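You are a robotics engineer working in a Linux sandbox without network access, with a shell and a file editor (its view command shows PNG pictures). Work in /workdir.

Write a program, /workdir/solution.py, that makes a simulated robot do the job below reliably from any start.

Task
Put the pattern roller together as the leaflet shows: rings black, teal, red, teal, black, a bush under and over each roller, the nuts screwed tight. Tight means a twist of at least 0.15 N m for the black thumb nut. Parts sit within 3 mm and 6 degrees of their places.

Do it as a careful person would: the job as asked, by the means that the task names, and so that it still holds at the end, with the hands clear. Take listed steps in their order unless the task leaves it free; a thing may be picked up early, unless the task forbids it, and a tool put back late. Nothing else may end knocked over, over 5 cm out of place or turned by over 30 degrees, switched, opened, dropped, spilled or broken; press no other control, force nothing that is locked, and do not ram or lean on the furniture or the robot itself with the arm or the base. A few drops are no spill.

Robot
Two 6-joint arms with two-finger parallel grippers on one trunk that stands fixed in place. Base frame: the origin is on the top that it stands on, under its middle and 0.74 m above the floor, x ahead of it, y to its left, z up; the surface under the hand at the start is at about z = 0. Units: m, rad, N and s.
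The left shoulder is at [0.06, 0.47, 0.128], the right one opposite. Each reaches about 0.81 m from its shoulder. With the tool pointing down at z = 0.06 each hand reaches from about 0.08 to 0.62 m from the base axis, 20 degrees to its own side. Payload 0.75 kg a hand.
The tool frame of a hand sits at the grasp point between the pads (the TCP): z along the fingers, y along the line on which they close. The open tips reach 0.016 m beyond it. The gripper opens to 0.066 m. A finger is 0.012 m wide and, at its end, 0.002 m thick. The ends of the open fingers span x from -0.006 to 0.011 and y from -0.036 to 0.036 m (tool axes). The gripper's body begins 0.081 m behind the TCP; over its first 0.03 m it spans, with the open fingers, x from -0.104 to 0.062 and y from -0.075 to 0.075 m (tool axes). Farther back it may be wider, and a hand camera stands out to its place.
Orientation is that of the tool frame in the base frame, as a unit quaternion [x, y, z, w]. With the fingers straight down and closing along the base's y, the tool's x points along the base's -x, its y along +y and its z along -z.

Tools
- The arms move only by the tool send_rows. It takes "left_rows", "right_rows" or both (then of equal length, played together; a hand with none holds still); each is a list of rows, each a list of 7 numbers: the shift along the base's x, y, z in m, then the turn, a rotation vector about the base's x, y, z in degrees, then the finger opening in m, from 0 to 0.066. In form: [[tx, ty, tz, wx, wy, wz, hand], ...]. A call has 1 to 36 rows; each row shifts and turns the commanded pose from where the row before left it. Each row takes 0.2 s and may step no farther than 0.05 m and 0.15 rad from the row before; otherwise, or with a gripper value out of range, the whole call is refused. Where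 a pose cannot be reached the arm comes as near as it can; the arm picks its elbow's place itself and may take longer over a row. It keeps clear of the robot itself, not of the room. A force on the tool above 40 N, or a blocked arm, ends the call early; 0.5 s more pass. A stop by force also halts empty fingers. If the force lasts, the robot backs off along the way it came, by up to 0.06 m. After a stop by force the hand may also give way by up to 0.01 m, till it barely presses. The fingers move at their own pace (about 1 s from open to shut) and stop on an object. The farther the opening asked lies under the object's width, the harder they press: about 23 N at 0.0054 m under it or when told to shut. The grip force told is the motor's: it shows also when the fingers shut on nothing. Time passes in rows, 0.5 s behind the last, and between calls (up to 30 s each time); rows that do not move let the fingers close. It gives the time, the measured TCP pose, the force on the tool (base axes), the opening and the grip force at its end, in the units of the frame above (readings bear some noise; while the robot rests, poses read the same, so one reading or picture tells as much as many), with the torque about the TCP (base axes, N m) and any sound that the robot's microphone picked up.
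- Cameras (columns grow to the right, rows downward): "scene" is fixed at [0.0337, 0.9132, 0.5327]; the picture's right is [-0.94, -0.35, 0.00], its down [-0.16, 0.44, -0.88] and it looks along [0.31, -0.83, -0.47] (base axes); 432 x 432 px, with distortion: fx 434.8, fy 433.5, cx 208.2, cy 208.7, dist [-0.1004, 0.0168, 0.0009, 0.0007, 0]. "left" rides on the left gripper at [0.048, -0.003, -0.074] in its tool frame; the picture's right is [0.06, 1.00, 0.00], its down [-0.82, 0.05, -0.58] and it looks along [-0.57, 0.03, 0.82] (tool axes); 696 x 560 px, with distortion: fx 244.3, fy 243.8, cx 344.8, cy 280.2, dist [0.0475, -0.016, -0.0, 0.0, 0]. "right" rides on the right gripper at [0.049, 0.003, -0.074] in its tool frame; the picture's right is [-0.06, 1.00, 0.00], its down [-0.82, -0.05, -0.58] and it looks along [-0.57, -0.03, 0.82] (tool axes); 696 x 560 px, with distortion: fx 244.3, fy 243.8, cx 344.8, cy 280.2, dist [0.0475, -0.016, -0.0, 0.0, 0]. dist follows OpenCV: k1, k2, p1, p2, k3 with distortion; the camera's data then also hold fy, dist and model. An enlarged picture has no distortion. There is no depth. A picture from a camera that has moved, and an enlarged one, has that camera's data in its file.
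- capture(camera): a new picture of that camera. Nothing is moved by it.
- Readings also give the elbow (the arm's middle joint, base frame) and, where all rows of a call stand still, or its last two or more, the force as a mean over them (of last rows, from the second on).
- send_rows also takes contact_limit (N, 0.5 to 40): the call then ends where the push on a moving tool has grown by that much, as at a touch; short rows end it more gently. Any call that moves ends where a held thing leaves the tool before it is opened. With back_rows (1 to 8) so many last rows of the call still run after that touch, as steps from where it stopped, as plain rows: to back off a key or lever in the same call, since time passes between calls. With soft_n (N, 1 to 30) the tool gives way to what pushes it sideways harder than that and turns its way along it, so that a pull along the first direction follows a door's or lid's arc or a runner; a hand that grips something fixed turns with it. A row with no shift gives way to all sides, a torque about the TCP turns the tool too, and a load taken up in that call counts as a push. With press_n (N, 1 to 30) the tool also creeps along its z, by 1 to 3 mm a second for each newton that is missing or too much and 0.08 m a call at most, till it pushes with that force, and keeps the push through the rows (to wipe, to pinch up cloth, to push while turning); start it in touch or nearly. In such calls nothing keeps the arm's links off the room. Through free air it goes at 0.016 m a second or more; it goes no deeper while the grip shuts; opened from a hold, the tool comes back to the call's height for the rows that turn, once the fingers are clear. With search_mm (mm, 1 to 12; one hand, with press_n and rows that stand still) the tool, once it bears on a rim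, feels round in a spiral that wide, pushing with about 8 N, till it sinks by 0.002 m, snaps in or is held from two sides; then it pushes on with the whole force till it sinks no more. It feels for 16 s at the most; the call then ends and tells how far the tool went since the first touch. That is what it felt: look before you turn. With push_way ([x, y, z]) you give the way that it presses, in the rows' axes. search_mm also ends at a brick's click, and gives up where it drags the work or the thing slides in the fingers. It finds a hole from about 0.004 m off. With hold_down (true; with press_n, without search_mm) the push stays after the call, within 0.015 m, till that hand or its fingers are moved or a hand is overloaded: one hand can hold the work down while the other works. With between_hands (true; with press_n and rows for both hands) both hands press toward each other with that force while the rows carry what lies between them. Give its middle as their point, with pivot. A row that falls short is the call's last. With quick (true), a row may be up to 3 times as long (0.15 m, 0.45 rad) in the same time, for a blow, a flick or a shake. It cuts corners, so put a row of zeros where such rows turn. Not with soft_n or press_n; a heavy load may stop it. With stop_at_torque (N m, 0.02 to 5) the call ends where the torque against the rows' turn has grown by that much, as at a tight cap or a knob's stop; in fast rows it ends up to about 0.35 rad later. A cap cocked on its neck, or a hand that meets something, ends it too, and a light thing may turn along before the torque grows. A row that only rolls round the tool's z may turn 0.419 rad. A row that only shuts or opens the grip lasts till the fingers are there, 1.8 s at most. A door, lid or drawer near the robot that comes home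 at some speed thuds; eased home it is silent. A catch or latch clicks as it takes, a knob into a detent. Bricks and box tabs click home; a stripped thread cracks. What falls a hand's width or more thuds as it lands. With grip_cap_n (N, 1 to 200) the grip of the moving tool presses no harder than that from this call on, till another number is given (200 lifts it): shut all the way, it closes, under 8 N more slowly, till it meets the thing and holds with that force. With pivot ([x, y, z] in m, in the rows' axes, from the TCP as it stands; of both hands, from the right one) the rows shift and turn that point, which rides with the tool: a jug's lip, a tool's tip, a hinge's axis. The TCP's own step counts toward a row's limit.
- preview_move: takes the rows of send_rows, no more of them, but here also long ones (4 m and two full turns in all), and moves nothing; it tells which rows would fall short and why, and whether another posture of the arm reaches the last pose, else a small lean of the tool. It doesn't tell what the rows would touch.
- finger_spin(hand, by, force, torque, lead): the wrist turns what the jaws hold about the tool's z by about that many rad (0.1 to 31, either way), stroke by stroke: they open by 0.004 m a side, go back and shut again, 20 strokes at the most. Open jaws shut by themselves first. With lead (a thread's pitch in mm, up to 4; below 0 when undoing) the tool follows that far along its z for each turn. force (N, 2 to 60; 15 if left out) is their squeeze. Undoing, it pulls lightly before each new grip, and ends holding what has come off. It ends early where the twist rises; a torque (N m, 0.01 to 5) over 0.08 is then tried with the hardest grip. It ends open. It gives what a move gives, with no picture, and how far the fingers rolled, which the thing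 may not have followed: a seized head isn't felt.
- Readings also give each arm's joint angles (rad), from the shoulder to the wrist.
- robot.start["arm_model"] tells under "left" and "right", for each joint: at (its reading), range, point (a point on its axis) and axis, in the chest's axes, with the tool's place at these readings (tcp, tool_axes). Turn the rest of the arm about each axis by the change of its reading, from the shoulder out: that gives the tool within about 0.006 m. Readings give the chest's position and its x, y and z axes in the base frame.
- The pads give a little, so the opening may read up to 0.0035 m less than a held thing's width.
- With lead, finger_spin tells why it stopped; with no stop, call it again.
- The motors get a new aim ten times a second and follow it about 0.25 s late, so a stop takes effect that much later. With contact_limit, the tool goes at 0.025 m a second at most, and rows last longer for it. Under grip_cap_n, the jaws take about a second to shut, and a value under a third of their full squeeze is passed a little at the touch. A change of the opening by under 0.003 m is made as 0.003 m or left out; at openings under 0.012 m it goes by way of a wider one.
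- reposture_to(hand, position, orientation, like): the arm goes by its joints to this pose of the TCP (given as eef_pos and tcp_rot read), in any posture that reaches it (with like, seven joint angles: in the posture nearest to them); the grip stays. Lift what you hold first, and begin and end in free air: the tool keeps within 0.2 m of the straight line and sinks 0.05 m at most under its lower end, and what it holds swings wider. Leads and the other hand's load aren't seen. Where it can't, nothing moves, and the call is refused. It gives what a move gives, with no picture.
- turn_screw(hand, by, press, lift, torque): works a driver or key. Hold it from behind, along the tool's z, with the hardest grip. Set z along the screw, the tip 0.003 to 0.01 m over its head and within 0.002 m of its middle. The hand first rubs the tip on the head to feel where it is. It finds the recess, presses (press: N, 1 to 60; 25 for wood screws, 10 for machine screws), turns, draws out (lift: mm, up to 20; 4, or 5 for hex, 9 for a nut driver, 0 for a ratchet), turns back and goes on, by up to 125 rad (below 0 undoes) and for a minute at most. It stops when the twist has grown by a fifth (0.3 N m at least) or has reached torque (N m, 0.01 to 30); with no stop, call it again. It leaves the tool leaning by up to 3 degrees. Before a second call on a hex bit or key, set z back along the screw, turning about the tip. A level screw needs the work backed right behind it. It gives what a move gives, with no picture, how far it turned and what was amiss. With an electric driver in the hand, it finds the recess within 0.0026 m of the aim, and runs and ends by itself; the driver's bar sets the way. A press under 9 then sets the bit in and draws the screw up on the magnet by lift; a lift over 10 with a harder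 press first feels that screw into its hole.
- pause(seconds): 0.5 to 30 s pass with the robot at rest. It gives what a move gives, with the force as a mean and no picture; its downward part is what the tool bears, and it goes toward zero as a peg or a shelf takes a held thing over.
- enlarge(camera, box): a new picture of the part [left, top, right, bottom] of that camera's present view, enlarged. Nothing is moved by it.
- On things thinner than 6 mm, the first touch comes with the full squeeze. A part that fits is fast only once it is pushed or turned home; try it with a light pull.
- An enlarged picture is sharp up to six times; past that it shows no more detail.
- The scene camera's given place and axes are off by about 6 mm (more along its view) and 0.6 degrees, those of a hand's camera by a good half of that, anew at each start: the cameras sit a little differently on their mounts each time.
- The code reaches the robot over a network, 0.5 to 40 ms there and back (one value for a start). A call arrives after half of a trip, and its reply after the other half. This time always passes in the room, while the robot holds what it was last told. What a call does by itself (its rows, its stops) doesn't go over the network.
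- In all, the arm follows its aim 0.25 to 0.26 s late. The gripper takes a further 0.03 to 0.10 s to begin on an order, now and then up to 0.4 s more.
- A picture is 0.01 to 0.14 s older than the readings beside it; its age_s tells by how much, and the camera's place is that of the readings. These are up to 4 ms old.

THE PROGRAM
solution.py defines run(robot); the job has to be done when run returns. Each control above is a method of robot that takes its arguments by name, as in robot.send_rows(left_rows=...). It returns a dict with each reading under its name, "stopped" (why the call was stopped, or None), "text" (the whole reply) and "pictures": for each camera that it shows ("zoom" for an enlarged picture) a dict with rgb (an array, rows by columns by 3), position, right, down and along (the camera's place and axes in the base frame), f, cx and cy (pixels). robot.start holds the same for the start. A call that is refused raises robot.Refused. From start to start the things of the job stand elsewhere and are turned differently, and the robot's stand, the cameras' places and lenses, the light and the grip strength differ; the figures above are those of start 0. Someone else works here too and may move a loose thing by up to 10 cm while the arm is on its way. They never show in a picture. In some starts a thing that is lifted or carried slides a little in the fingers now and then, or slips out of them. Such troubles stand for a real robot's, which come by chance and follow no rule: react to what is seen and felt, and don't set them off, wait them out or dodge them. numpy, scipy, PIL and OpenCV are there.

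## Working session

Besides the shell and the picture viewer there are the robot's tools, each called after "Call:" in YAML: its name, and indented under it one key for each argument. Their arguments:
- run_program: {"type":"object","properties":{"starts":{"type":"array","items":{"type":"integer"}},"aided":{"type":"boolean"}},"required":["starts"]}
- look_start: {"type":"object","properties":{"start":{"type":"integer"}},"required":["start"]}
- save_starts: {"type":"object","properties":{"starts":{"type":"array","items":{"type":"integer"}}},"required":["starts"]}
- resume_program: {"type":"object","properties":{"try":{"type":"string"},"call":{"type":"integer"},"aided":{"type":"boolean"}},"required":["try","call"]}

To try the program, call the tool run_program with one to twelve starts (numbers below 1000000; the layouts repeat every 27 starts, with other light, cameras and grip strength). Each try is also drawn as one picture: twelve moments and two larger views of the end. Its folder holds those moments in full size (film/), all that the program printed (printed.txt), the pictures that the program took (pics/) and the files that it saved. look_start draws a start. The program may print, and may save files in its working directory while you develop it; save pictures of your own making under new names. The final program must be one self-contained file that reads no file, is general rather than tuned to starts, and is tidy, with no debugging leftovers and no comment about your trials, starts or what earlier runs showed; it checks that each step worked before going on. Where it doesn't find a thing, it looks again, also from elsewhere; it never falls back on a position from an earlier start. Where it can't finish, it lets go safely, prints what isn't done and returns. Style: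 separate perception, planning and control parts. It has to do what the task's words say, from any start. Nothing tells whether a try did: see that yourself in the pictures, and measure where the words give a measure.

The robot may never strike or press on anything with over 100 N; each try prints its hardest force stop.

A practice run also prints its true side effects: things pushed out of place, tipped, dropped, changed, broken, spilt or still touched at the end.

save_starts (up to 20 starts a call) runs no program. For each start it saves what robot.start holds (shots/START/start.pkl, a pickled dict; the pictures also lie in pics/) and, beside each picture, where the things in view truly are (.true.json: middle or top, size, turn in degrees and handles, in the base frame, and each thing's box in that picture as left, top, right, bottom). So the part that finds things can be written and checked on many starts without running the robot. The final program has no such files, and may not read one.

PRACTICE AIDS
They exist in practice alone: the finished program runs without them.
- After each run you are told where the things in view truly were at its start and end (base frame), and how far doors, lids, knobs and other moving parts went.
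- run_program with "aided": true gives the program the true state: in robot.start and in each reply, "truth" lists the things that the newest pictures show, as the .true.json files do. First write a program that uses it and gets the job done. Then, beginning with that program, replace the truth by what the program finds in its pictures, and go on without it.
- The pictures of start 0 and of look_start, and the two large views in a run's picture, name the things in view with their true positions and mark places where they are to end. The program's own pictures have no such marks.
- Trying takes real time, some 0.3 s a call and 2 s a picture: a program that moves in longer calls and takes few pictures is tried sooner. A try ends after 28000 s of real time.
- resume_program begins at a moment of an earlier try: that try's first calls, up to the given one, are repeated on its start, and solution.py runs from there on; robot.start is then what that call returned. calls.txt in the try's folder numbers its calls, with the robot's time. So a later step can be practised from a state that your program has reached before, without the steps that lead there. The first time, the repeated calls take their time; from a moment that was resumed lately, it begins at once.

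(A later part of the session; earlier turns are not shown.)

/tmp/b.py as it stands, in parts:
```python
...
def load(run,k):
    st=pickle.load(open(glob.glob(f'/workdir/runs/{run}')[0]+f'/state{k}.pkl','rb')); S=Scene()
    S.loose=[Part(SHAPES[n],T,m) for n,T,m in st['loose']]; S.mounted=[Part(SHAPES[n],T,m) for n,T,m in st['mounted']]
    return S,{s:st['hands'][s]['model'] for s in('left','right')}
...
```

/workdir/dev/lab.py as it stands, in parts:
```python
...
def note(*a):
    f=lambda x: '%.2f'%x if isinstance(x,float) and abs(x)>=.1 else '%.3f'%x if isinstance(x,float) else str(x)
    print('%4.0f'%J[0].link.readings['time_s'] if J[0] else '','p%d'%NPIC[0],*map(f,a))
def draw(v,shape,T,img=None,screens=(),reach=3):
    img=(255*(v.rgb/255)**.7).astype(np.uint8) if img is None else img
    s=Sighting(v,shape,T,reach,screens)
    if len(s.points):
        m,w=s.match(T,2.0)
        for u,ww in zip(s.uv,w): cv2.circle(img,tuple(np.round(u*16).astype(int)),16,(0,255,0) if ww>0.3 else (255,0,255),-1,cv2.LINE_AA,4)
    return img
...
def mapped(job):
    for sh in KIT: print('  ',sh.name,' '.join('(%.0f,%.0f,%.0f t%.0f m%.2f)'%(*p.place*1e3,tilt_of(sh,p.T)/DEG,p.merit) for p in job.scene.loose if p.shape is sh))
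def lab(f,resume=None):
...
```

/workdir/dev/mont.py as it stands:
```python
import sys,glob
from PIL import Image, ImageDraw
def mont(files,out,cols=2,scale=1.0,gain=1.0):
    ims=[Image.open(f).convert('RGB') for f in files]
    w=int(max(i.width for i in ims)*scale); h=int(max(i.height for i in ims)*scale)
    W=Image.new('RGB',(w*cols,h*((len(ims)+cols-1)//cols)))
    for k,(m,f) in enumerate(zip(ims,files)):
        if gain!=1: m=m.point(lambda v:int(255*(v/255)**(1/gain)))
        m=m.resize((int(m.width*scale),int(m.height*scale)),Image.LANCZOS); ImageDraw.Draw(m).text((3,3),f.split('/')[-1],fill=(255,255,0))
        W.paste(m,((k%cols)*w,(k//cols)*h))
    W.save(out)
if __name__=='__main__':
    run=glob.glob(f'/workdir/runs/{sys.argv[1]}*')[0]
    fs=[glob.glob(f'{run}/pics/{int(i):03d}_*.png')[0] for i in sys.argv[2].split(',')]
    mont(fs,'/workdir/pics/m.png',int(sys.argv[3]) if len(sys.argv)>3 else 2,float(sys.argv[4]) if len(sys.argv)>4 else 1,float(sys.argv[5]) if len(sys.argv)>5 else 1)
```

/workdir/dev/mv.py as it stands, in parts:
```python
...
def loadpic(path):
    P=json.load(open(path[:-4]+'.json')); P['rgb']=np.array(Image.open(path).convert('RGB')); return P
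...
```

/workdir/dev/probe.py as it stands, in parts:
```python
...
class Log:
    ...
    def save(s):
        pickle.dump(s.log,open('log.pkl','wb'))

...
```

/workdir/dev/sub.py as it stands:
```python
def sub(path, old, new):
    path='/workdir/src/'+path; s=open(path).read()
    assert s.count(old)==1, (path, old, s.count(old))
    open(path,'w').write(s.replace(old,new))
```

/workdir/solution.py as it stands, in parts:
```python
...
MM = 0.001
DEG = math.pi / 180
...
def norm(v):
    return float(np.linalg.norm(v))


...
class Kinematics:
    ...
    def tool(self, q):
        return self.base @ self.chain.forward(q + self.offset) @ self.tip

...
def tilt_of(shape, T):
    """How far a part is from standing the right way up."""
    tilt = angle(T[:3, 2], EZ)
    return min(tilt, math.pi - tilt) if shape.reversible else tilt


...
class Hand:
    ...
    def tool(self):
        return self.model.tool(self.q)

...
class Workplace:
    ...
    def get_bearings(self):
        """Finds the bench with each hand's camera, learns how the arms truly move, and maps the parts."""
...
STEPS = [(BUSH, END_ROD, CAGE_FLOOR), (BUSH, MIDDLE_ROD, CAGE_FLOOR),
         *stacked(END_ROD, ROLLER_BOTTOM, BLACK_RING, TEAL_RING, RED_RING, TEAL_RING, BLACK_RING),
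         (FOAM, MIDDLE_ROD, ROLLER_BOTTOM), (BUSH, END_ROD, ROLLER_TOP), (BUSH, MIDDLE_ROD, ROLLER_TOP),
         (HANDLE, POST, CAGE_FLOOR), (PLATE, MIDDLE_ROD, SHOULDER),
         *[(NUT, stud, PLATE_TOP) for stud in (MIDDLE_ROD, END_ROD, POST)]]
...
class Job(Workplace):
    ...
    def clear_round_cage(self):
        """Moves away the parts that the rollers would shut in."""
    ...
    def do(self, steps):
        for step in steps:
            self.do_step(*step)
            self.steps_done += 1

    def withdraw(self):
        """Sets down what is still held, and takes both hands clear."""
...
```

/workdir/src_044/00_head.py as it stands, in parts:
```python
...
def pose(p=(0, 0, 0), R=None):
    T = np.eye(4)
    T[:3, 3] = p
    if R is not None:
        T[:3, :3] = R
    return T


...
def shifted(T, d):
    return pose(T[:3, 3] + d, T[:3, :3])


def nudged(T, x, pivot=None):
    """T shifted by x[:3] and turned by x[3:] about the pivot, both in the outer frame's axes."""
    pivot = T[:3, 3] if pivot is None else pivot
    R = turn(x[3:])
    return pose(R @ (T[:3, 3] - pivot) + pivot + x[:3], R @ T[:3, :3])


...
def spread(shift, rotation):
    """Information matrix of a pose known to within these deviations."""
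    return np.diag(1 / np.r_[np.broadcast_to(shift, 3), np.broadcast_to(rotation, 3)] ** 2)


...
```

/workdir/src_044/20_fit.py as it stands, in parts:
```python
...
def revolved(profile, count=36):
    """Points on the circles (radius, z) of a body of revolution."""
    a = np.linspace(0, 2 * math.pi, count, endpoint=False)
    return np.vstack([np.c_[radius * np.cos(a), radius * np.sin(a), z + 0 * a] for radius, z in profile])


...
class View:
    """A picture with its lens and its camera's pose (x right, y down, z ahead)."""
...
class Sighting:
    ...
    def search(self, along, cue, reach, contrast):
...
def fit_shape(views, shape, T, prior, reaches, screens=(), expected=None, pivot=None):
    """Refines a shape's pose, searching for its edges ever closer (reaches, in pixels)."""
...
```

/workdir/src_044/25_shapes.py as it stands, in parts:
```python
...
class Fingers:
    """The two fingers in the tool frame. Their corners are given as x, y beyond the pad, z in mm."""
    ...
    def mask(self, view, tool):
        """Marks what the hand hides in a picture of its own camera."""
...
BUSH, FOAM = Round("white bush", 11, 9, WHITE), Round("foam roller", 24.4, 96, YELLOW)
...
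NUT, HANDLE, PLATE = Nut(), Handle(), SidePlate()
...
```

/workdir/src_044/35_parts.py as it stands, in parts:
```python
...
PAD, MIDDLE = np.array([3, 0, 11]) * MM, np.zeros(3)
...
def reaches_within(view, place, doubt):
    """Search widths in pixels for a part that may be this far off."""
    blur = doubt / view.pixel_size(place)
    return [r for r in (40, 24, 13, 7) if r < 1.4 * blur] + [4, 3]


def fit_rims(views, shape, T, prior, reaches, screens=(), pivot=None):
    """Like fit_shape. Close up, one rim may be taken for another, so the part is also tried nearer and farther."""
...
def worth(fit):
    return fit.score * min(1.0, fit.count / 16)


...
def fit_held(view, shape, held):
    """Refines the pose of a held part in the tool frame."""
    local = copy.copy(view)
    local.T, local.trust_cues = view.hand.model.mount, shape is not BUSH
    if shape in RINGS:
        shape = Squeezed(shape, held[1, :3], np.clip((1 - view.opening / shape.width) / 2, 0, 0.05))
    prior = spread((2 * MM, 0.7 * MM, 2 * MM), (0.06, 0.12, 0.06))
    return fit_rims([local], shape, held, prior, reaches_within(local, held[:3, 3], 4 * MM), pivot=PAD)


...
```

View /workdir/pics/m.png

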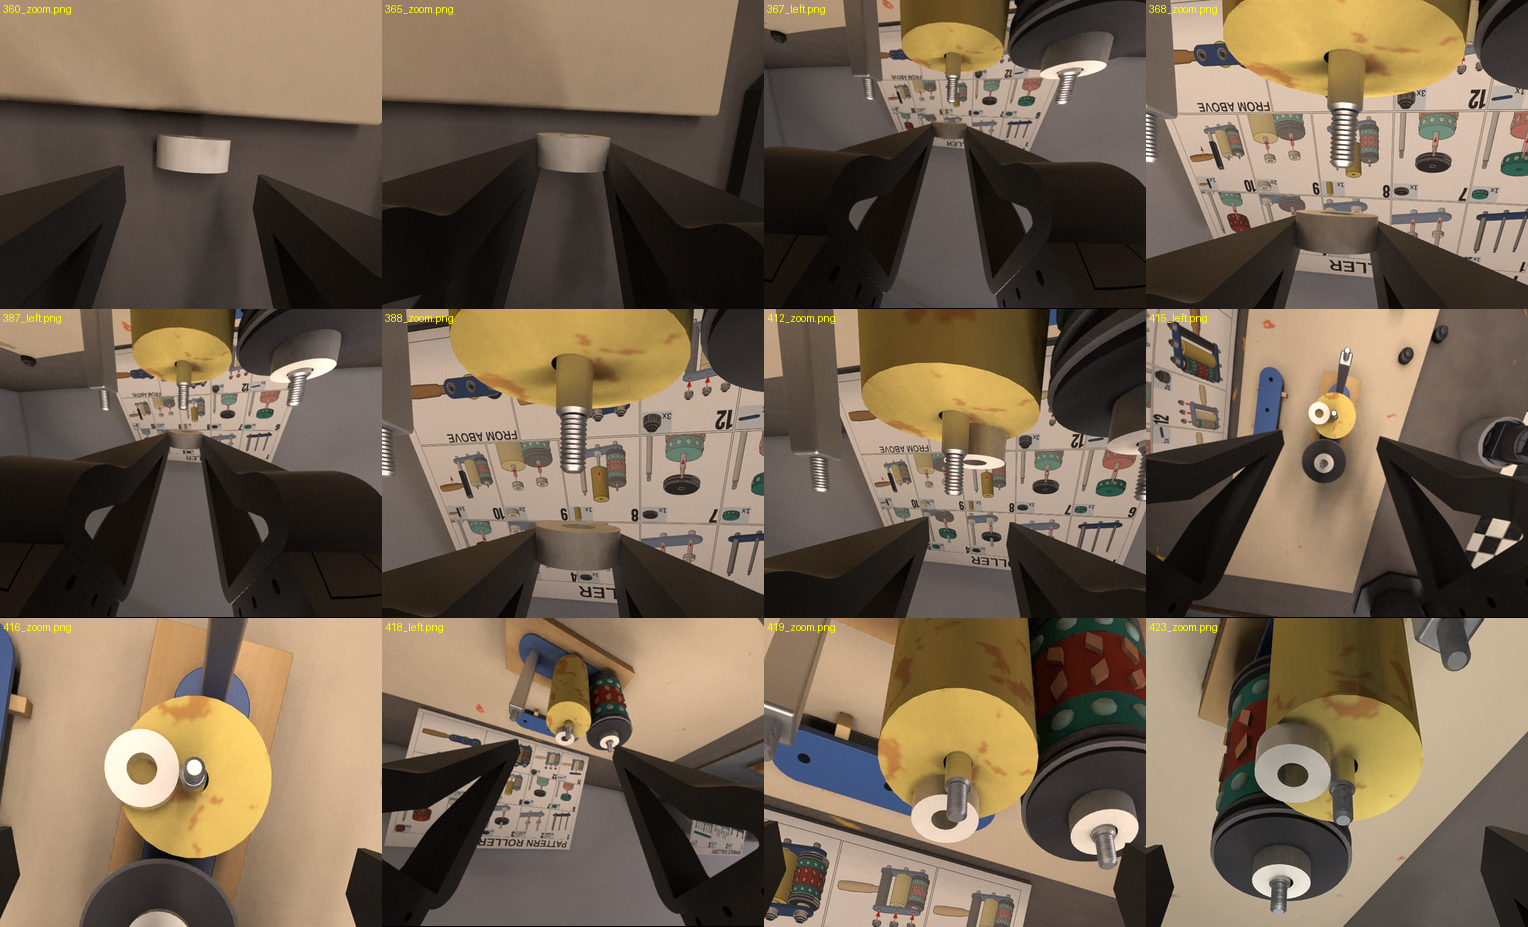

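```bash
cd /workdir; cat > dev/truth_stub.py <<'E'
"dev only, aided: the job up to the plate, logging where the held part truly is"
import sys; sys.path.insert(0,'/workdir/dev')
from lab import *
CAGE=[np.array([.33,.04,0])]
WORD={BUSH:'bush',NUT:'nut',FOAM:'foam',HANDLE:'handle',PLATE:'side plate'}
def true_of(s,shape,P):
    tr=s.link.readings.get('truth') or []
    for t in tr:
        if t['name']=='roller cage': CAGE[0]=np.array(t['centre'])*(1,1,0)
    c=[t for t in tr if WORD.get(shape,'ring') in t['name']]
    if not c: return 'not listed'
    t=min(c,key=lambda t:norm(np.array(t['centre'])-CAGE[0]-P[:3,3]))
    return 'true-est',(np.array(t['centre'])-CAGE[0]-P[:3,3])/MM,'tilt',t.get('tilt'),round(tilt_of(shape,P)/DEG)
_ml=Job.measure_load
def measure_load(s,hand,view=None):
    try: _ml(s,hand,view)
    finally:
        if hand.load: note('TRUE',*true_of(s,hand.load.shape,hand.tool@hand.load.T),'in tool',hand.load.T[:3,3]/MM,hand.load.T[:3,2])
Job.measure_load=measure_load
def main(job):
    job.get_bearings(); mapped(job)
    try: job.clear_round_cage(); job.do(STEPS[:12])
    finally: job.withdraw()
run=lab(main)
E
cp dev/truth_stub.py solution.py; grep -n "def holds" -B1 -A36 src/45_grasp.py; grep -n "class Round" -A62 src/25_shapes.py; grep -n "^BUSH\|^FOAM\|^FLOORS\|^CAGE_ROOF\|^JIG\|^FIXTURES\|^POSTS\|CAGE_FLOOR\b.*=\|_RING =" src/*.py
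```

```text
41-
42:def holds(shape):
43-    if shape is HANDLE:
44-        return [hold_at(0.043 * EZ, tool_axes(yaw, pitch * DEG), 23.3 * MM, abs(pitch - 15) / 100 + 0.4 * (pitch > 45))
45-                for yaw, pitch in itertools.product((0, math.pi), range(-100, 101, 10))]
46-    if shape is PLATE:
47-        return [hold_at((0, along, level), tool_axes(math.pi / 2, pitch * DEG), shape.width, cost + 20 * abs(along))
48-                for along, pitch in itertools.product((0, -0.012, 0.012), range(-45, 51, 5))
49-                for level, cost in ((0, abs(pitch - 15) / 100), (lowest_level(shape, pitch * DEG) - 0.7 * MM, 1 + abs(pitch) / 40))]
50-    found = []
51-    for pitch in np.arange(-150, 151, 10) * DEG if shape is NUT else np.arange(-60, 71, 10) * DEG:
52-        lowest = lowest_level(shape, pitch)
53-        level = max(lowest, shape.height / 2 - 10 * MM - 0.1 * shape.height)
54-        if shape is NUT:
55-            level = lowest if abs(pitch) < 1 else -5 * MM
56-        found.append(hold_at(level * EZ, tool_axes(0, pitch), shape.width, 0.5 * abs(pitch - 5 * DEG)))
57-    if shape is NUT:
58-        endwise = [about_z((pitch - 90) * DEG) @ turn(math.pi / 2 * EX) @ tool_axes(yaw) for pitch in (-15, 0, 15) for yaw in (0, math.pi)]
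59-        found += [hold_at(np.zeros(3), R, shape.height, 3.0) for R in endwise]
60-    return found
61-
62-
63-SPINNING_HOLD = hold_at(-3 * MM * EZ, DOWN, NUT.width, 0.0, PAD * (0, 1, 1))
64-
65-
66-def stud_seat(shape, stud, bottom):
67-    """The seat of a part whose underside ends at this level round a stud; the side plate's is round the middle one."""
68-    place = (0, stud, bottom + shape.height / 2)
69-    turns = [R for R in symmetries(shape) if R[2, 2] > 0 or shape is HANDLE]
70-    return Seat([(pose(place, R), 0.0) for R in turns], TIP + 6 * MM - bottom, max(2.5 * MM, SHOULDER - 14 * MM - bottom), stud, shape is NUT)
71-
72-
73-def board_seat(shape, spot, tilts):
74-    poses = [(resting(shape, spot, R @ about_y(tilt * DEG)), cost) for tilt, cost in tilts for R in BEARINGS]
75-    return Seat(poses, 25 * MM, 2.5 * MM, None, False)
76-
77-
78-def ways_to_stand(shape):
132:class Round:
133-    """A cylindrical part with a bore along z. Like every part, it has its origin in the middle of the bore."""
134-
135-    spacing, contrast, finest, bore, reversible = 4, 0.1, 0.17 * MM, 4.5 * MM, True
136-
137-    def __init__(self, name, radius, height, cue, relief=0.0):
138-        self.name, self.cue, self.pale = name, cue, cue is WHITE
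139-        self.radius, self.height, self.relief = radius * MM, height * MM, relief * MM
140-        self.width = 2 * (self.radius + self.relief)
141-        self.solids = [Cylinder(self.radius, -self.height / 2, self.height / 2)]
142-        self.hull = [Cylinder(self.width / 2, -self.height / 2, self.height / 2)]
143-        self.corners = revolved([(self.width / 2, -self.height / 2), (self.width / 2, self.height / 2)])
144-
145-    def edges(self, eye, step):
146-        bearing, half = facing(eye, 0, 0, self.radius)
147-        rows = [] if self.relief else [limbs(eye, self.radius, -self.height / 2, self.height / 2, self.cue, step)]
148-        for way in (-1, 1):
149-            face = way * self.height / 2 * EZ
150-            if eye[2] * way > self.height / 2:
151-                rows += [arc(face, self.radius, self.cue, step, bearing + half, 2 * math.pi - 2 * half),
152-                         arc(face, self.radius, ANY, step, bearing - half, 2 * half), arc(face, self.bore, ANY, step / 2)]
153-            elif half > 0.05:
154-                rows.append(arc(face, self.radius, self.cue, step * (3 if self.relief else 1), bearing - half, 2 * half))
155-                rows[-1][:, 8] = way
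156-        return np.vstack(rows or [np.zeros((0, 12))])
157-
158-
159-class Ribbed(Round):
160-    """A ring with two ribs round it."""
161-
162-    RIB = (1.7 * MM, 4.65 * MM)
163-
164-    def __init__(self, *arguments, **options):
165-        super().__init__(*arguments, **options)
166-        profile = [(self.radius, self.height / 2), (self.width / 2, self.RIB[1])]
167-        self.outline = revolved([(radius, way * z) for radius, z in profile for way in (-1, 1)], 72)
168-
169-    def edges(self, eye, step):
170-        way, (bearing, half) = math.copysign(1, eye[2]), facing(eye, 0, 0, self.radius)
171-        rows = [silhouette(eye, self.outline, ANY, step)]
172-        if abs(eye[2]) > self.height:
173-            face = way * self.height / 2 * EZ
174-            rows += [arc(face, self.bore, ANY, step / 2), arc(face, self.radius, self.cue, step, bearing + half, 2 * math.pi - 2 * half)]
175-            rows += [arc(way * z * EZ, radius, cue, 2 * step, bearing - 0.7 * half, 1.4 * half)
176-                     for z, radius, cue in ((self.RIB[1], self.radius, DARK), (self.RIB[0], self.width / 2, LIGHT)) if half > 0.05]
177-        return np.vstack(rows)
178-
179-
180-class Squeezed:
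181-    """A rubber ring between the fingers: thinner along a direction by a share, and thicker across it."""
182-
183-    pale, solids = False, []
184-
185-    def __init__(self, shape, direction, share):
186-        self.shape, self.spacing, self.contrast = shape, shape.spacing, shape.contrast
187-        self.warp = (1 + share / 2) * np.eye(3) - 1.5 * share * np.outer(direction, direction)
188-
189-    def edges(self, eye, step):
190-        rows = self.shape.edges(np.linalg.solve(self.warp, eye), step)
191-        rows[:, :3] = rows[:, :3] @ self.warp
192-        return rows
193-
194-
src/25_shapes.py:11:BOARD_TOP, JIG_TOP, CAGE_FLOOR, SHOULDER, PLATE_TOP, TIP = 14 * MM, 36 * MM, 41 * MM, 156 * MM, 161 * MM, 168 * MM
src/25_shapes.py:14:JIG = Box((-0.036, -0.09, BOARD_TOP), (0.036, 0.09, JIG_TOP))
src/25_shapes.py:18:POSTS = [SQUARE_POST, *RODS, *STUDS]
src/25_shapes.py:20:FIXTURES = [JIG, Box((-0.02, -0.073, JIG_TOP), (0.02, 0.073, CAGE_FLOOR)), HANDLE_PEG,
src/25_shapes.py:22:FLOORS = [Box((-0.6, -1.5, -0.5), (0.5, 1.5, 0)), BOARD]
src/25_shapes.py:23:CAGE_ROOF = Box((-0.02, -0.073, CAGE_FLOOR), (0.02, 0.073, PLATE_TOP))
src/25_shapes.py:260:BUSH, FOAM = Round("white bush", 11, 9, WHITE), Round("foam roller", 24.4, 96, YELLOW)
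src/25_shapes.py:261:BLACK_RING = Ribbed("black ring", 25.7, 13, DARK, relief=1.35)
src/25_shapes.py:262:TEAL_RING, RED_RING = Round("teal ring", 26, 17, TEAL, relief=1.3), Round("red ring", 26, 36, RED, relief=1.3)
src/30_sight.py:49:    fits = [fit_bench(view, shifted(guess, -CAGE_FLOOR * EZ) @ pose(R=about_z(flip)), np.linalg.inv(spread(0.015, 0.05)))
```

Call:
run_program:
  starts: [294,276,315]
  aided: true

```text
start 294: the program ran to its end; ended at 697 s after 420 calls; force stops 0; side effects: none; picture: runs/046_start294/film.png
truly, at the start (base frame, m): white bush middle [0.475, -0.084, 0.019], turned 21.0 degrees; white bush middle [0.494, 0.358, 0.019], turned 104.0 degrees; white bush middle [0.446, 0.323, 0.019], turned 124.0 degrees; white bush middle [0.251, 0.451, 0.011], turned -1.0 degrees; foam feed roller middle [0.343, -0.099, 0.062], turned -146.0 degrees; black stripe ring middle [0.249, 0.376, 0.021], turned 95.0 degrees; teal dot ring middle [0.252, 0.172, 0.023], turned 152.0 degrees; red leaf ring middle [0.163, 0.065, 0.026], turned -111.0 degrees; teal dot ring middle [0.203, 0.285, 0.023], turned -77.0 degrees; black stripe ring middle [0.461, 0.234, 0.021], turned 36.0 degrees; roller handle middle [0.265, -0.277, 0.07], turned -90.0 degrees; blue side plate middle [0.455, 0.04, 0.029], turned -90.0 degrees; black thumb nut middle [0.506, -0.398, 0.024], turned -173.0 degrees; black thumb nut middle [0.224, -0.113, 0.024], turned 17.0 degrees; black thumb nut middle [0.167, -0.171, 0.01], turned -17.0 degrees; roller cage middle [0.33, 0.04, 0.094], turned -90.0 degrees
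truly, at the end (base frame, m): white bush middle [0.331, 0.093, 0.15], turned 58.0 degrees; white bush middle [0.329, 0.04, 0.151], turned 105.0 degrees; foam feed roller middle [0.329, 0.039, 0.098], turned 153.0 degrees; black stripe ring middle [0.33, 0.093, 0.139], turned 22.0 degrees; teal dot ring middle [0.33, 0.093, 0.071], turned 136.0 degrees; red leaf ring middle [0.33, 0.093, 0.098], turned -62.0 degrees; teal dot ring middle [0.33, 0.093, 0.124], turned -107.0 degrees; black stripe ring middle [0.33, 0.092, 0.056], turned -26.0 degrees; roller handle middle [0.329, -0.074, 0.098], turned -90.0 degrees; blue side plate middle [0.329, 0.039, 0.159], turned -90.0 degrees; black thumb nut middle [0.506, -0.398, 0.024], turned -173.0 degrees; black thumb nut middle [0.224, -0.113, 0.024], turned 17.0 degrees; black thumb nut middle [0.167, -0.171, 0.01], turned -17.0 degrees; cork block middle [0.35, -0.49, 0.014], turned 0.0 degrees; putty tub middle [0.345, -0.575, 0.019], turned -90.0 degrees; chalk box middle [0.35, -0.658, 0.011], turned 0.0 degrees

start 276: the program ran to its end; ended at 674 s after 411 calls; force stops 0; side effects: none; picture: runs/046_start276/film.png
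truly, at the start (base frame, m): white bush middle [0.388, 0.054, 0.019], turned -74.0 degrees; white bush middle [0.334, 0.419, 0.019], turned -131.0 degrees; white bush middle [0.39, 0.421, 0.019], turned 166.0 degrees; white bush middle [0.502, 0.374, 0.019], turned -133.0 degrees; foam feed roller middle [0.487, -0.161, 0.062], turned 107.0 degrees; black stripe ring middle [0.265, 0.435, 0.021], turned 170.0 degrees; teal dot ring middle [0.255, 0.301, 0.023], turned -131.0 degrees; red leaf ring middle [0.365, 0.34, 0.032], turned -90.0 degrees; teal dot ring middle [0.171, 0.116, 0.018], turned -66.0 degrees; black stripe ring middle [0.479, 0.236, 0.021], turned -106.0 degrees; roller handle middle [0.265, -0.277, 0.07], turned -90.0 degrees; blue side plate middle [0.455, 0.04, 0.029], turned -90.0 degrees; black thumb nut middle [0.169, -0.206, 0.01], turned -29.0 degrees; roller cage middle [0.33, 0.04, 0.094], turned -90.0 degrees; roller board middle [0.35, 0.02, 0.027], turned -90.0 degrees; pattern roller leaflet middle [0.632, 0.02, 0.133], turned -90.0 degrees
truly, at the end (base frame, m): white bush middle [0.329, 0.093, 0.15], turned -146.0 degrees; white bush middle [0.329, 0.04, 0.151], turned 91.0 degrees; foam feed roller middle [0.33, 0.04, 0.098], turned 167.0 degrees; black stripe ring middle [0.329, 0.093, 0.139], turned -155.0 degrees; teal dot ring middle [0.329, 0.093, 0.124], turned -134.0 degrees; red leaf ring middle [0.329, 0.093, 0.098], turned -124.0 degrees; teal dot ring middle [0.329, 0.093, 0.071], turned 40.0 degrees; black stripe ring middle [0.329, 0.093, 0.056], turned -159.0 degrees; roller handle middle [0.33, -0.074, 0.098], turned -90.0 degrees; blue side plate middle [0.33, 0.04, 0.159], turned -90.0 degrees; black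 thumb nut middle [0.571, -0.375, 0.012], turned -139.0 degrees; black thumb nut middle [0.42, -0.313, 0.024], turned 69.0 degrees; black thumb nut middle [0.169, -0.206, 0.01], turned -29.0 degrees; cork block middle [0.35, -0.49, 0.014], turned 0.0 degrees; putty tub middle [0.345, -0.575, 0.019], turned -90.0 degrees; chalk box middle [0.35, -0.658, 0.011], turned 0.0 degrees

start 315: the program ran to its end; ended at 681 s after 406 calls; force stops 0; side effects: none; picture: runs/046_start315/film.png
truly, at the start (base frame, m): white bush middle [0.376, 0.169, 0.019], turned -34.0 degrees; white bush middle [0.196, 0.366, 0.019], turned -133.0 degrees; white bush middle [0.377, 0.453, 0.005], turned -71.0 degrees; white bush middle [0.538, 0.318, 0.005], turned 18.0 degrees; foam feed roller middle [0.328, -0.18, 0.062], turned -159.0 degrees; black stripe ring middle [0.417, 0.344, 0.021], turned 103.0 degrees; teal dot ring middle [0.277, 0.168, 0.023], turned -104.0 degrees; red leaf ring middle [0.277, 0.264, 0.032], turned 80.0 degrees; teal dot ring middle [0.181, 0.201, 0.021], turned 146.0 degrees; black stripe ring middle [0.443, 0.23, 0.021], turned 7.0 degrees; roller handle middle [0.215, 0.007, 0.043], turned 7.0 degrees; blue side plate middle [0.455, 0.04, 0.029], turned -90.0 degrees; black thumb nut middle [0.495, -0.298, 0.024], turned -22.0 degrees; black thumb nut middle [0.222, -0.099, 0.024], turned -81.0 degrees; black thumb nut middle [0.395, -0.208, 0.024], turned -53.0 degrees; roller cage middle [0.33, 0.04, 0.094], turned -90.0 degrees
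truly, at the end (base frame, m): white bush middle [0.33, 0.093, 0.15], turned -118.0 degrees; white bush middle [0.329, 0.04, 0.151], turned -146.0 degrees; foam feed roller middle [0.33, 0.039, 0.098], turned 172.0 degrees; black stripe ring middle [0.33, 0.092, 0.056], turned 125.0 degrees; teal dot ring middle [0.33, 0.092, 0.071], turned -78.0 degrees; red leaf ring middle [0.33, 0.093, 0.098], turned 68.0 degrees; teal dot ring middle [0.33, 0.093, 0.124], turned -104.0 degrees; black stripe ring middle [0.329, 0.093, 0.139], turned -18.0 degrees; roller handle middle [0.329, -0.074, 0.098], turned -90.0 degrees; blue side plate middle [0.33, 0.04, 0.159], turned -90.0 degrees; black thumb nut middle [0.495, -0.298, 0.024], turned -22.0 degrees; black thumb nut middle [0.222, -0.099, 0.024], turned -81.0 degrees; black thumb nut middle [0.395, -0.208, 0.024], turned -53.0 degrees; cork block middle [0.35, -0.49, 0.014], turned 0.0 degrees; putty tub middle [0.345, -0.575, 0.019], turned -90.0 degrees; chalk box middle [0.35, -0.658, 0.011], turned 0.0 degrees
```

```bash
cd /workdir; cp sol_044.py solution.py; f=runs/046_start294/out.txt; awk '/step 9 /,/step 10 /' $f | cut -c1-170; echo; for s in 294 276 315; do echo == $s; grep -vE '^ *[0-9]+ p[0-9]+ |^   ' runs/046_start$s/out.txt | cut -c1-150; awk '/== /{n=$4" "$5} /TRUE/{if(n~/bush/) print}' runs/046_start$s/out.txt | cut -c6-130; done
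```

```text
 538 p87 step 9 call 324 cpu 86
 545 p89 examine white bush [(0.68, 90), (0.68, 90), (0.67, 90), (0.64, 90), (0.21, 3)] [-78.6 412.   12.6]
 545 p89 plan left 0.68 [-0.9  0.  -0.3] 0.035 0.052
 553 p90 before 0.66 258 [-0.5  0.6 -0.3] [-1.9  0.   0.5]
 556 p90 settled 1 0.29 -1.03
 559 p90 at part [-0.9  1.5 -1.2]
 560 p90 grip 20.60 27.70
 561 p91 held 0.84 82 [ 0.2  0.  -0.2] [ 0.1 -2.3 -0.2]
 561 p91 TRUE true-est [ 0.  -0.9 -1.7] tilt 90 89 in tool [ 7.5  0.  13.2] [-0.9  0.  -0.4]
 570 p93 held 0.52 100 [-0.4  0.2  0.9] [-0.1  0.   0.1]
 570 p93 TRUE true-est [ 0.1 -0.5 -1.4] tilt 1 1 in tool [ 7.1  0.3 14.1] [-0.9 -0.  -0.4]
 570 p93 cage 0.42 480 [-0.   0.7  0.8] [ 0.5  0.  -0.2]
 572 p93 above [ 1.1  0.6 14.4]
 583 p93 settled 6 0.68 0.10
 584 p93 down [-1.6 -0.6 -0.1] [2.6, 0.0, 4.7]
 586 p93 down [-1.2 -1.1  7.5] [1.4, 0.4, 8.5]
 590 p93 down [-0.4 -0.3  0.2] [0.2, -1.6, 5.3]
 591 p93 seat [-0.4 -0.2  0.8] [0.3, 0.3, 3.7] 0.000
 594 p93 left [0.2 0.2 0.1]
 594 p94 seated 0.63 109 [-0.2  0.6  1.4] [-0.4 -0.1 -0. ]
 594 p94 == handle square post
 594 p94 step 10 call 357 cpu 90

== 294
p28 TRUE true-est [-0.5 -0.2 -1.5] tilt 1 1 in tool [ 5.7  0.1 14.6] [-0.6  0.  -0.8]
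p30 TRUE true-est [-0.3  0.2 -1.3] tilt 0 0 in tool [ 6.   0.2 13.9] [-0.6 -0.  -0.8]
p35 TRUE true-est [-0.2 -0.7 -2.1] tilt 0 0 in tool [ 6.2  0.2 13.3] [-0.6  0.  -0.8]
p37 TRUE true-est [ 0.8 -0.9 -1.5] tilt 0 0 in tool [ 6.5  0.2 12.7] [-0.7  0.  -0.8]
p84 TRUE true-est [-0.4 -1.1 -1.8] tilt 0 1 in tool [ 2.4  0.2 12.1] [ 0.  0. -1.]
p86 TRUE true-est [ 0.1 -0.4 -1.5] tilt 0 1 in tool [ 2.4  0.2 12.2] [ 0.  0. -1.]
p91 TRUE true-est [ 0.  -0.9 -1.7] tilt 90 89 in tool [ 7.5  0.  13.2] [-0.9  0.  -0.4]
p93 TRUE true-est [ 0.1 -0.5 -1.4] tilt 1 1 in tool [ 7.1  0.3 14.1] [-0.9 -0.  -0.4]
== 276
p29 TRUE true-est [-1.5 -0.7 -1.1] tilt 0 1 in tool [ 6.2  0.2 14.6] [-0.6 -0.  -0.8]
p31 TRUE true-est [-0.5 -0.4 -0.9] tilt 0 0 in tool [ 6.3  0.1 14.3] [-0.6 -0.  -0.8]
p36 TRUE true-est [-0.3 -1.1 -1.4] tilt 0 0 in tool [ 5.3  0.1 13.6] [-0.6 -0.  -0.8]
p38 TRUE true-est [ 0.5 -0.3 -0.2] tilt 0 0 in tool [ 5.4  0.1 13.5] [-0.7  0.  -0.8]
p87 TRUE true-est [-0.6 -1.5 -0.7] tilt 0 0 in tool [ 2.8  0.2 13.3] [ 0. -0. -1.]
p89 TRUE true-est [ 0.5 -1.1 -0.6] tilt 1 0 in tool [ 2.9  0.1 13.1] [-0. -0. -1.]
p94 TRUE true-est [-0.2 -0.4 -1.2] tilt 0 0 in tool [ 2.1  0.1 13.2] [ 0. -0. -1.]
p96 TRUE true-est [ 0.2  0.4 -0.7] tilt 0 0 in tool [ 2.   0.2 13.2] [ 0. -0. -1.]
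== 315
red ring, end rod: the red ring isn't where it was
p29 TRUE true-est [ 0.3 -0.5 -1.1] tilt 0 0 in tool [ 6.4  0.2 14.1] [-0.6 -0.  -0.8]
p31 TRUE true-est [ 0.1 -0.7 -2.1] tilt 0 1 in tool [ 6.8  0.2 13.5] [-0.6 -0.  -0.8]
p36 TRUE true-est [-0.7 -0.2 -1.1] tilt 180 0 in tool [ 5.1  0.1 13.9] [-0.6  0.  -0.8]
p38 TRUE true-est [-0.3 -1.1 -2.1] tilt 180 0 in tool [ 5.2  0.2 13.8] [-0.7 -0.  -0.8]
p87 TRUE true-est [-0.5 -1.9 -0.7] tilt 1 0 in tool [ 2.4  0.2 13.4] [ 0. -0. -1.]
p89 TRUE true-est [-0.4 -0.6 -1.3] tilt 0 0 in tool [ 2.5  0.2 13.2] [-0. -0. -1.]
p94 TRUE true-est [-0.2 -0.  -0.9] tilt 0 1 in tool [ 1.7  0.2 12. ] [-0.  0. -1.]
p96 TRUE true-est [ 0.1 -0.1 -1. ] tilt 0 0 in tool [ 1.5  0.2 12.3] [ 0. -0. -1.]
```

```bash
cd /workdir; cat > /tmp/b294.py <<'E'
import sys; sys.path.insert(0,'/workdir/dev')
from mv import *
V,F=pickle.load(open('runs/046_start294/views.pkl','rb')); d=V[93]; mount=d['mount']; held=d['load'][1]
class H: pass
h=H(); h.model=H(); h.model.mount=mount
fs=[]
for n in('365','368','388'):
    v=View(loadpic(f'runs/045_start294/pics/{n}_zoom.png')); v.hand=h; v.opening=0.0206; v.T=mount; Fingers(v.opening).mask(v,pose())
    R=[]
    for dx in(-4,0,4):
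      for dz in(-4,0,4):
        for a in(-20,0,20):
            f=fit_held(v,BUSH,nudged(held,np.r_[dx*MM,0,dz*MM,0,a*DEG,0])); R.append(f)
    f0=fit_held(v,BUSH,held); R.sort(key=lambda f:-f.score)
    desc=lambda f:'%.2f %s pitch %.0f'%(f.score,f.T[:3,3]/MM,math.degrees(math.atan2(-f.T[0,2],-f.T[2,2])))
    print(n,'from nominal',desc(f0),'| best',' | '.join(desc(f) for f in R[:3]))
    fs.append(f'/tmp/b{n}.png'); Image.fromarray(draw(v,BUSH,R[0].T)).crop((170,170,520,500)).resize((700,660)).save(fs[-1])
mont(fs,'/workdir/pics/m.png',3,.7,1)
E
python /tmp/b294.py; python - <<'E'
import glob,re,collections
C=collections.defaultdict(collections.Counter)
for f in glob.glob('/workdir/runs/04[46]_start*/out.txt'):
    name=None;k=0;rub=0
    for l in open(f):
        if ' == ' in l: name=' '.join(l.split('== ')[1].split()[:2])
        if ' above ' in l: rub=0
        if ' down ' in l:
            z=float(re.findall(r'-?\d+\.?\d*',l.split('down')[1])[2]); rub+=z>=4.5
        if ' left ' in l and 'plan' not in l and 'restage' not in l and name: C[name][rub]+=1; rub=0
for n,c in C.items(): print(n,sorted(c.items()))
E
```

```text
365 from nominal 0.68 [9.6 0.2 5.2] pitch 69 | best 0.76 [14.7 -0.5  9.8] pitch 73 | 0.75 [12.8  0.2 16.2] pitch 73 | 0.75 [13.7 -0.2 13.1] pitch 73
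368 from nominal 0.73 [ 6.   0.1 13. ] pitch 72 | best 0.86 [ 5.9  0.3 13. ] pitch 72 | 0.73 [ 6.   0.1 13.1] pitch 72 | 0.73 [ 5.9  0.1 13.2] pitch 72
388 from nominal 0.53 [ 7.2  0.3 13.3] pitch 69 | best 0.62 [ 5.8  0.1 13. ] pitch 76 | 0.61 [ 5.8  0.1 13. ] pitch 76 | 0.61 [ 5.9  0.1 12.8] pitch 76
white bush [(0, 46), (1, 13), (4, 1)]
black ring [(0, 26), (1, 3), (2, 1)]
teal ring [(0, 24), (1, 6)]
red ring [(0, 10), (1, 5)]
foam roller [(0, 8), (1, 7)]
handle square [(0, 14), (2, 1)]
side plate [(0, 14), (1, 1)]
thumb nut [(0, 30)]
again [ [(0, 3)]
```

View /workdir/pics/m.png

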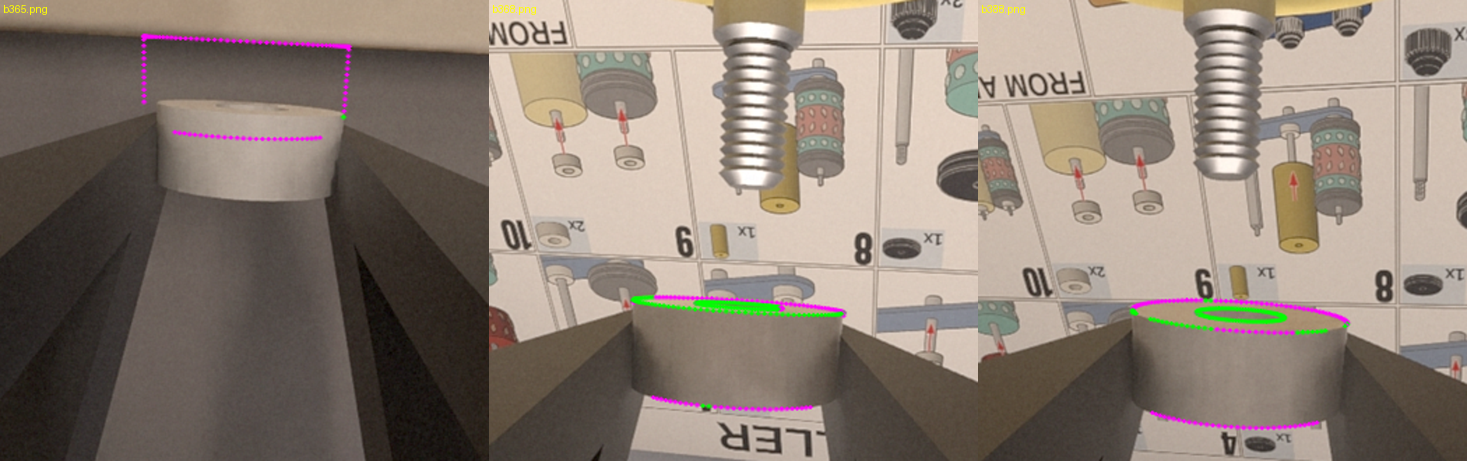

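```bash
cd /workdir; grep -n "def fit_rims" -A22 src/*.py; grep -n "def reaches_within" -A6 src/*.py; python - <<'E'
import glob,re,numpy as np
n=0
for f in sorted(glob.glob('/workdir/runs/04[0146]_start*/out.txt')):
    name=None
    for l in open(f):
        if ' == ' in l: name=' '.join(l.split('== ')[1].split()[:2])
        if ' examine ' in l: name=' '.join(l.split('examine ')[1].split()[:2])
        if re.search(r'p\d+ held ',l):
            v=[float(x) for x in re.findall(r'-?\d+\.?\d*',l.split('held')[1])]; n+=1
            if np.linalg.norm(v[2:5])>3.8: print(f.split('/')[-2],name,l.strip()[:90])
print(n)
E
```

```text
src/35_parts.py:135:def fit_rims(views, shape, T, prior, reaches, screens=(), pivot=None):
src/35_parts.py-136-    """Like fit_shape. Close up, one rim may be taken for another, so the part is also tried nearer and farther."""
src/35_parts.py-137-    first = fit_shape(views, shape, T, prior, reaches, screens, pivot=pivot)
src/35_parts.py-138-    if views[0].pixel_size(T[:3, 3]) > 0.5 * MM or first.score < 0.2:
src/35_parts.py-139-        return first
src/35_parts.py-140-    hub = first.T[:3, 3] if pivot is None else apply(first.T @ inverse(T), pivot)
src/35_parts.py-141-    sight = np.r_[hub - views[0].eye, 0, 0, 0]
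src/35_parts.py-142-    easiest = np.linalg.solve(first.information + prior, sight)
src/35_parts.py-143-    easiest *= (sight @ sight) / (sight @ easiest)
src/35_parts.py-144-    starts = [T] + [nudged(first.T, share * easiest, hub) for share in (-0.045, -0.022, 0.022, 0.045)]
src/35_parts.py-145-    fits = [first] + [fit_shape(views, shape, start, prior, [5, 3], screens, T, pivot) for start in starts]
src/35_parts.py-146-    return max(fits, key=lambda fit: fit.score - 8 * norm(fit.T[:3, 3] - T[:3, 3]))
src/35_parts.py-147-
src/35_parts.py-148-
src/35_parts.py-149-def as_seen(shape, T):
src/35_parts.py-150-    """How a part looks in this pose: where the light falls on it, a black one is no darker than the table."""
src/35_parts.py-151-    return ON_TABLE.get(shape, shape) if T[2, 3] < BOARD_TOP + 6 * MM else shape
src/35_parts.py-152-
src/35_parts.py-153-
src/35_parts.py-154-def fit_part(views, shape, T, doubt, screens, rise=None, tip=0.15):
src/35_parts.py-155-    """Refines the pose of a part that may be off by doubt sideways, by rise in height and by tip in attitude."""
src/35_parts.py-156-    prior = spread((doubt, doubt, rise or doubt), (tip, tip, 0.15))
src/35_parts.py-157-    return fit_rims(views, as_seen(shape, T), T, prior, reaches_within(views[0], T[:3, 3], doubt), screens)
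src/35_parts.py:129:def reaches_within(view, place, doubt):
src/35_parts.py-130-    """Search widths in pixels for a part that may be this far off."""
src/35_parts.py-131-    blur = doubt / view.pixel_size(place)
src/35_parts.py-132-    return [r for r in (40, 24, 13, 7) if r < 1.4 * blur] + [4, 3]
src/35_parts.py-133-
src/35_parts.py-134-
src/35_parts.py-135-def fit_rims(views, shape, T, prior, reaches, screens=(), pivot=None):
040_start49 side plate 850 p136 held 0.71 296 [-4.  -0.1  1.6] [ 0.3 -0.2  0.1]
041_start46 handle [(0.62, 914 p147 held 0.47 313 [-1.5  0.3  3.6] [ 0.8 -0.6  0.6]
044_start129 red ring 390 p63 held 0.76 288 [-0.5  0.2  4. ] [0.1 0.1 0.7]
1330
```

```bash
cd /workdir; cat > /tmp/b294b.py <<'E'
import sys; sys.path.insert(0,'/workdir/dev')
from mv import *
V,F=pickle.load(open('runs/046_start294/views.pkl','rb')); mount=V[93]['mount']; held=V[91]['load'][1]; print(held[:3,3]/MM,held[:3,2])
class H: pass
h=H(); h.model=H(); h.model.mount=mount
desc=lambda f:'%.2f/%d %s p%.0f'%(f.score,f.count,f.T[:3,3]/MM,math.degrees(math.atan2(-f.T[0,2],-f.T[2,2])))
def view(n):
    v=View(loadpic(f'runs/045_start294/pics/{n}_zoom.png')); v.hand=h; v.opening=0.0206; v.T=mount; v.trust_cues=False; Fingers(v.opening).mask(v,pose()); return v
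prior = spread((2 * MM, 0.7 * MM, 2 * MM), (0.06, 0.12, 0.06))
vs=[view(n) for n in('365','368','388')]
for d in((0,0,0),(1,0,0),(-1,0,0),(0,0,1),(0,0,-1)):
    T=shifted(held,np.array(d)*MM); print(d,'narrow',desc(fit_rims([vs[0]],BUSH,T,prior,[7,4,3],pivot=PAD)),end='  chain: ')
    for v in vs: f=fit_held(v,BUSH,T); T=f.T; print(desc(f),end=' > ')
    print()
E
python /tmp/b294b.py
```

```text
[ 7.3  0.  13.4] [-0.9 -0.  -0.3]
(0, 0, 0) narrow 0.63/217 [ 6.4  0.2 13.5] p69  chain: 0.62/217 [ 6.4  0.2 13.5] p69 > 0.71/242 [ 6.   0.1 13. ] p72 > 0.62/233 [ 5.9  0.1 12.9] p76 > 
(1, 0, 0) narrow 0.07/85 [ 9.3  0.1 13.9] p71  chain: 0.68/233 [9.6 0.1 5.3] p69 > 0.58/88 [ 8.3 -1.   6.4] p66 > 0.48/96 [10.3 -1.3  2.3] p68 > 
(-1, 0, 0) narrow 0.63/216 [ 6.4  0.2 13.6] p69  chain: 0.63/217 [ 6.4  0.2 13.6] p69 > 0.71/242 [ 6.   0.1 13. ] p72 > 0.62/233 [ 5.9  0.1 12.9] p76 > 
(0, 0, 1) narrow 0.63/216 [ 6.3  0.2 13.8] p69  chain: 0.63/216 [ 6.3  0.2 13.9] p69 > 0.71/242 [ 6.   0.1 13. ] p72 > 0.62/233 [ 5.9  0.1 12.9] p76 > 
(0, 0, -1) narrow 0.68/231 [ 9.6 -0.1  5.3] p69  chain: 0.62/219 [ 7.   0.  12.1] p69 > 0.59/85 [ 6.4 -0.  10.9] p68 > 0.61/233 [ 5.9  0.1 12.8] p76 > 
```

```bash
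cd /workdir; cat > /tmp/ed.py <<'E'
import sys; sys.path.insert(0,'/workdir/dev')
from sub import sub
sub('35_parts.py','''    """Refines the pose of a held part in the tool frame."""
''','''    """Refines the pose of a held part in the tool frame. Edges behind it may draw the fit away, so one that strays is begun anew."""
''')
sub('35_parts.py','''    return fit_rims([local], shape, held, prior, reaches_within(local, held[:3, 3], 4 * MM), pivot=PAD)
''','''    fits = [fit_rims([local], shape, held, prior, reaches_within(local, held[:3, 3], 4 * MM), pivot=PAD)]
    if norm(fits[0].T[:3, 3] - held[:3, 3]) > 3 * MM:
        ways = revolved([(1 * MM, 0), (2.2 * MM, 0)], 6)[:, [0, 2, 1]]
        fits += [fit_shape([local], shape, shifted(held, way), prior, [7, 4, 3], (), held, PAD) for way in ways]
    return max(fits, key=lambda fit: worth(fit) - 30 * norm(fit.T[:3, 3] - held[:3, 3]))
''')
E
python /tmp/ed.py; python /tmp/b294b.py | cut -d: -f2; grep -n "def revolved" -A6 src/*.py; python - <<'E'
import glob,re,numpy as np,collections
seq=collections.Counter(); firsts=[]
for f in sorted(glob.glob('/workdir/runs/0[34]*_start*/out.txt')):
    if int(f.split('/')[-2][:3])<30: continue
    name=None; cur=[]
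    for l in open(f):
        if ' == ' in l or ' end cpu' in l:
            if name and 'bush' in name and cur:
                seq[len(cur)]+=1; firsts.append(float(cur[0][1]))
                if len(cur)>2: print(f.split('/')[-2],name,cur)
            name=l.split('== ')[-1].strip(); cur=[]
        if ' seated ' in l: cur.append((l.split()[1],l.split()[3]))
        if 'was felt' in l: print(f.split('/')[-2],l.strip())
print(seq,np.percentile(firsts,(1,5,25,50)))
E
grep -l "was felt" runs/0[34]*/printed.txt
```

```text
[ 7.3  0.  13.4] [-0.9 -0.  -0.3]
 0.62/217 [ 6.4  0.2 13.5] p69 > 0.71/242 [ 6.   0.1 13. ] p72 > 0.62/233 [ 5.9  0.1 12.9] p76 > 
 0.63/217 [ 6.5  0.2 13.3] p69 > 0.71/242 [ 6.   0.1 13. ] p72 > 0.62/233 [ 5.9  0.1 12.9] p76 > 
 0.63/217 [ 6.4  0.2 13.6] p69 > 0.71/242 [ 6.   0.1 13. ] p72 > 0.62/233 [ 5.9  0.1 12.9] p76 > 
 0.63/216 [ 6.3  0.2 13.9] p69 > 0.71/242 [ 6.   0.1 13. ] p72 > 0.62/233 [ 5.9  0.1 12.9] p76 > 
 0.62/219 [ 7.   0.  12.1] p69 > 0.59/85 [ 6.4 -0.  10.9] p68 > 0.61/233 [ 5.9  0.1 12.8] p76 > 
src/20_fit.py:66:def revolved(profile, count=36):
src/20_fit.py-67-    """Points on the circles (radius, z) of a body of revolution."""
src/20_fit.py-68-    a = np.linspace(0, 2 * math.pi, count, endpoint=False)
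src/20_fit.py-69-    return np.vstack([np.c_[radius * np.cos(a), radius * np.sin(a), z + 0 * a] for radius, z in profile])
src/20_fit.py-70-
src/20_fit.py-71-
src/20_fit.py-72-def silhouette(eye, points, cue, step):
031_start139 white bush end rod [('p27', '0.000'), ('p29', '0.28'), ('p31', '0.30'), ('p44', '0.000'), ('p46', '0.41'), ('p48', '0.32'), ('p63', '0.000'), ('p65', '0.20'), ('p67', '0.31'), ('p81', '0.000'), ('p83', '0.23'), ('p85', '0.62')]
033_start139 white bush end rod [('p27', '0.050'), ('p29', '0.21'), ('p31', '0.27'), ('p33', '0.74')]
033_start139 white bush middle rod [('p42', '0.39'), ('p44', '0.39'), ('p46', '0.25'), ('p48', '0.60')]
033_start169 The side plate was felt to go on, but can't be made out there.
Counter({1: 281, 2: 9, 4: 2, 12: 1}) [0.   0.7  0.79 0.83]
runs/045_start294/printed.txt
```

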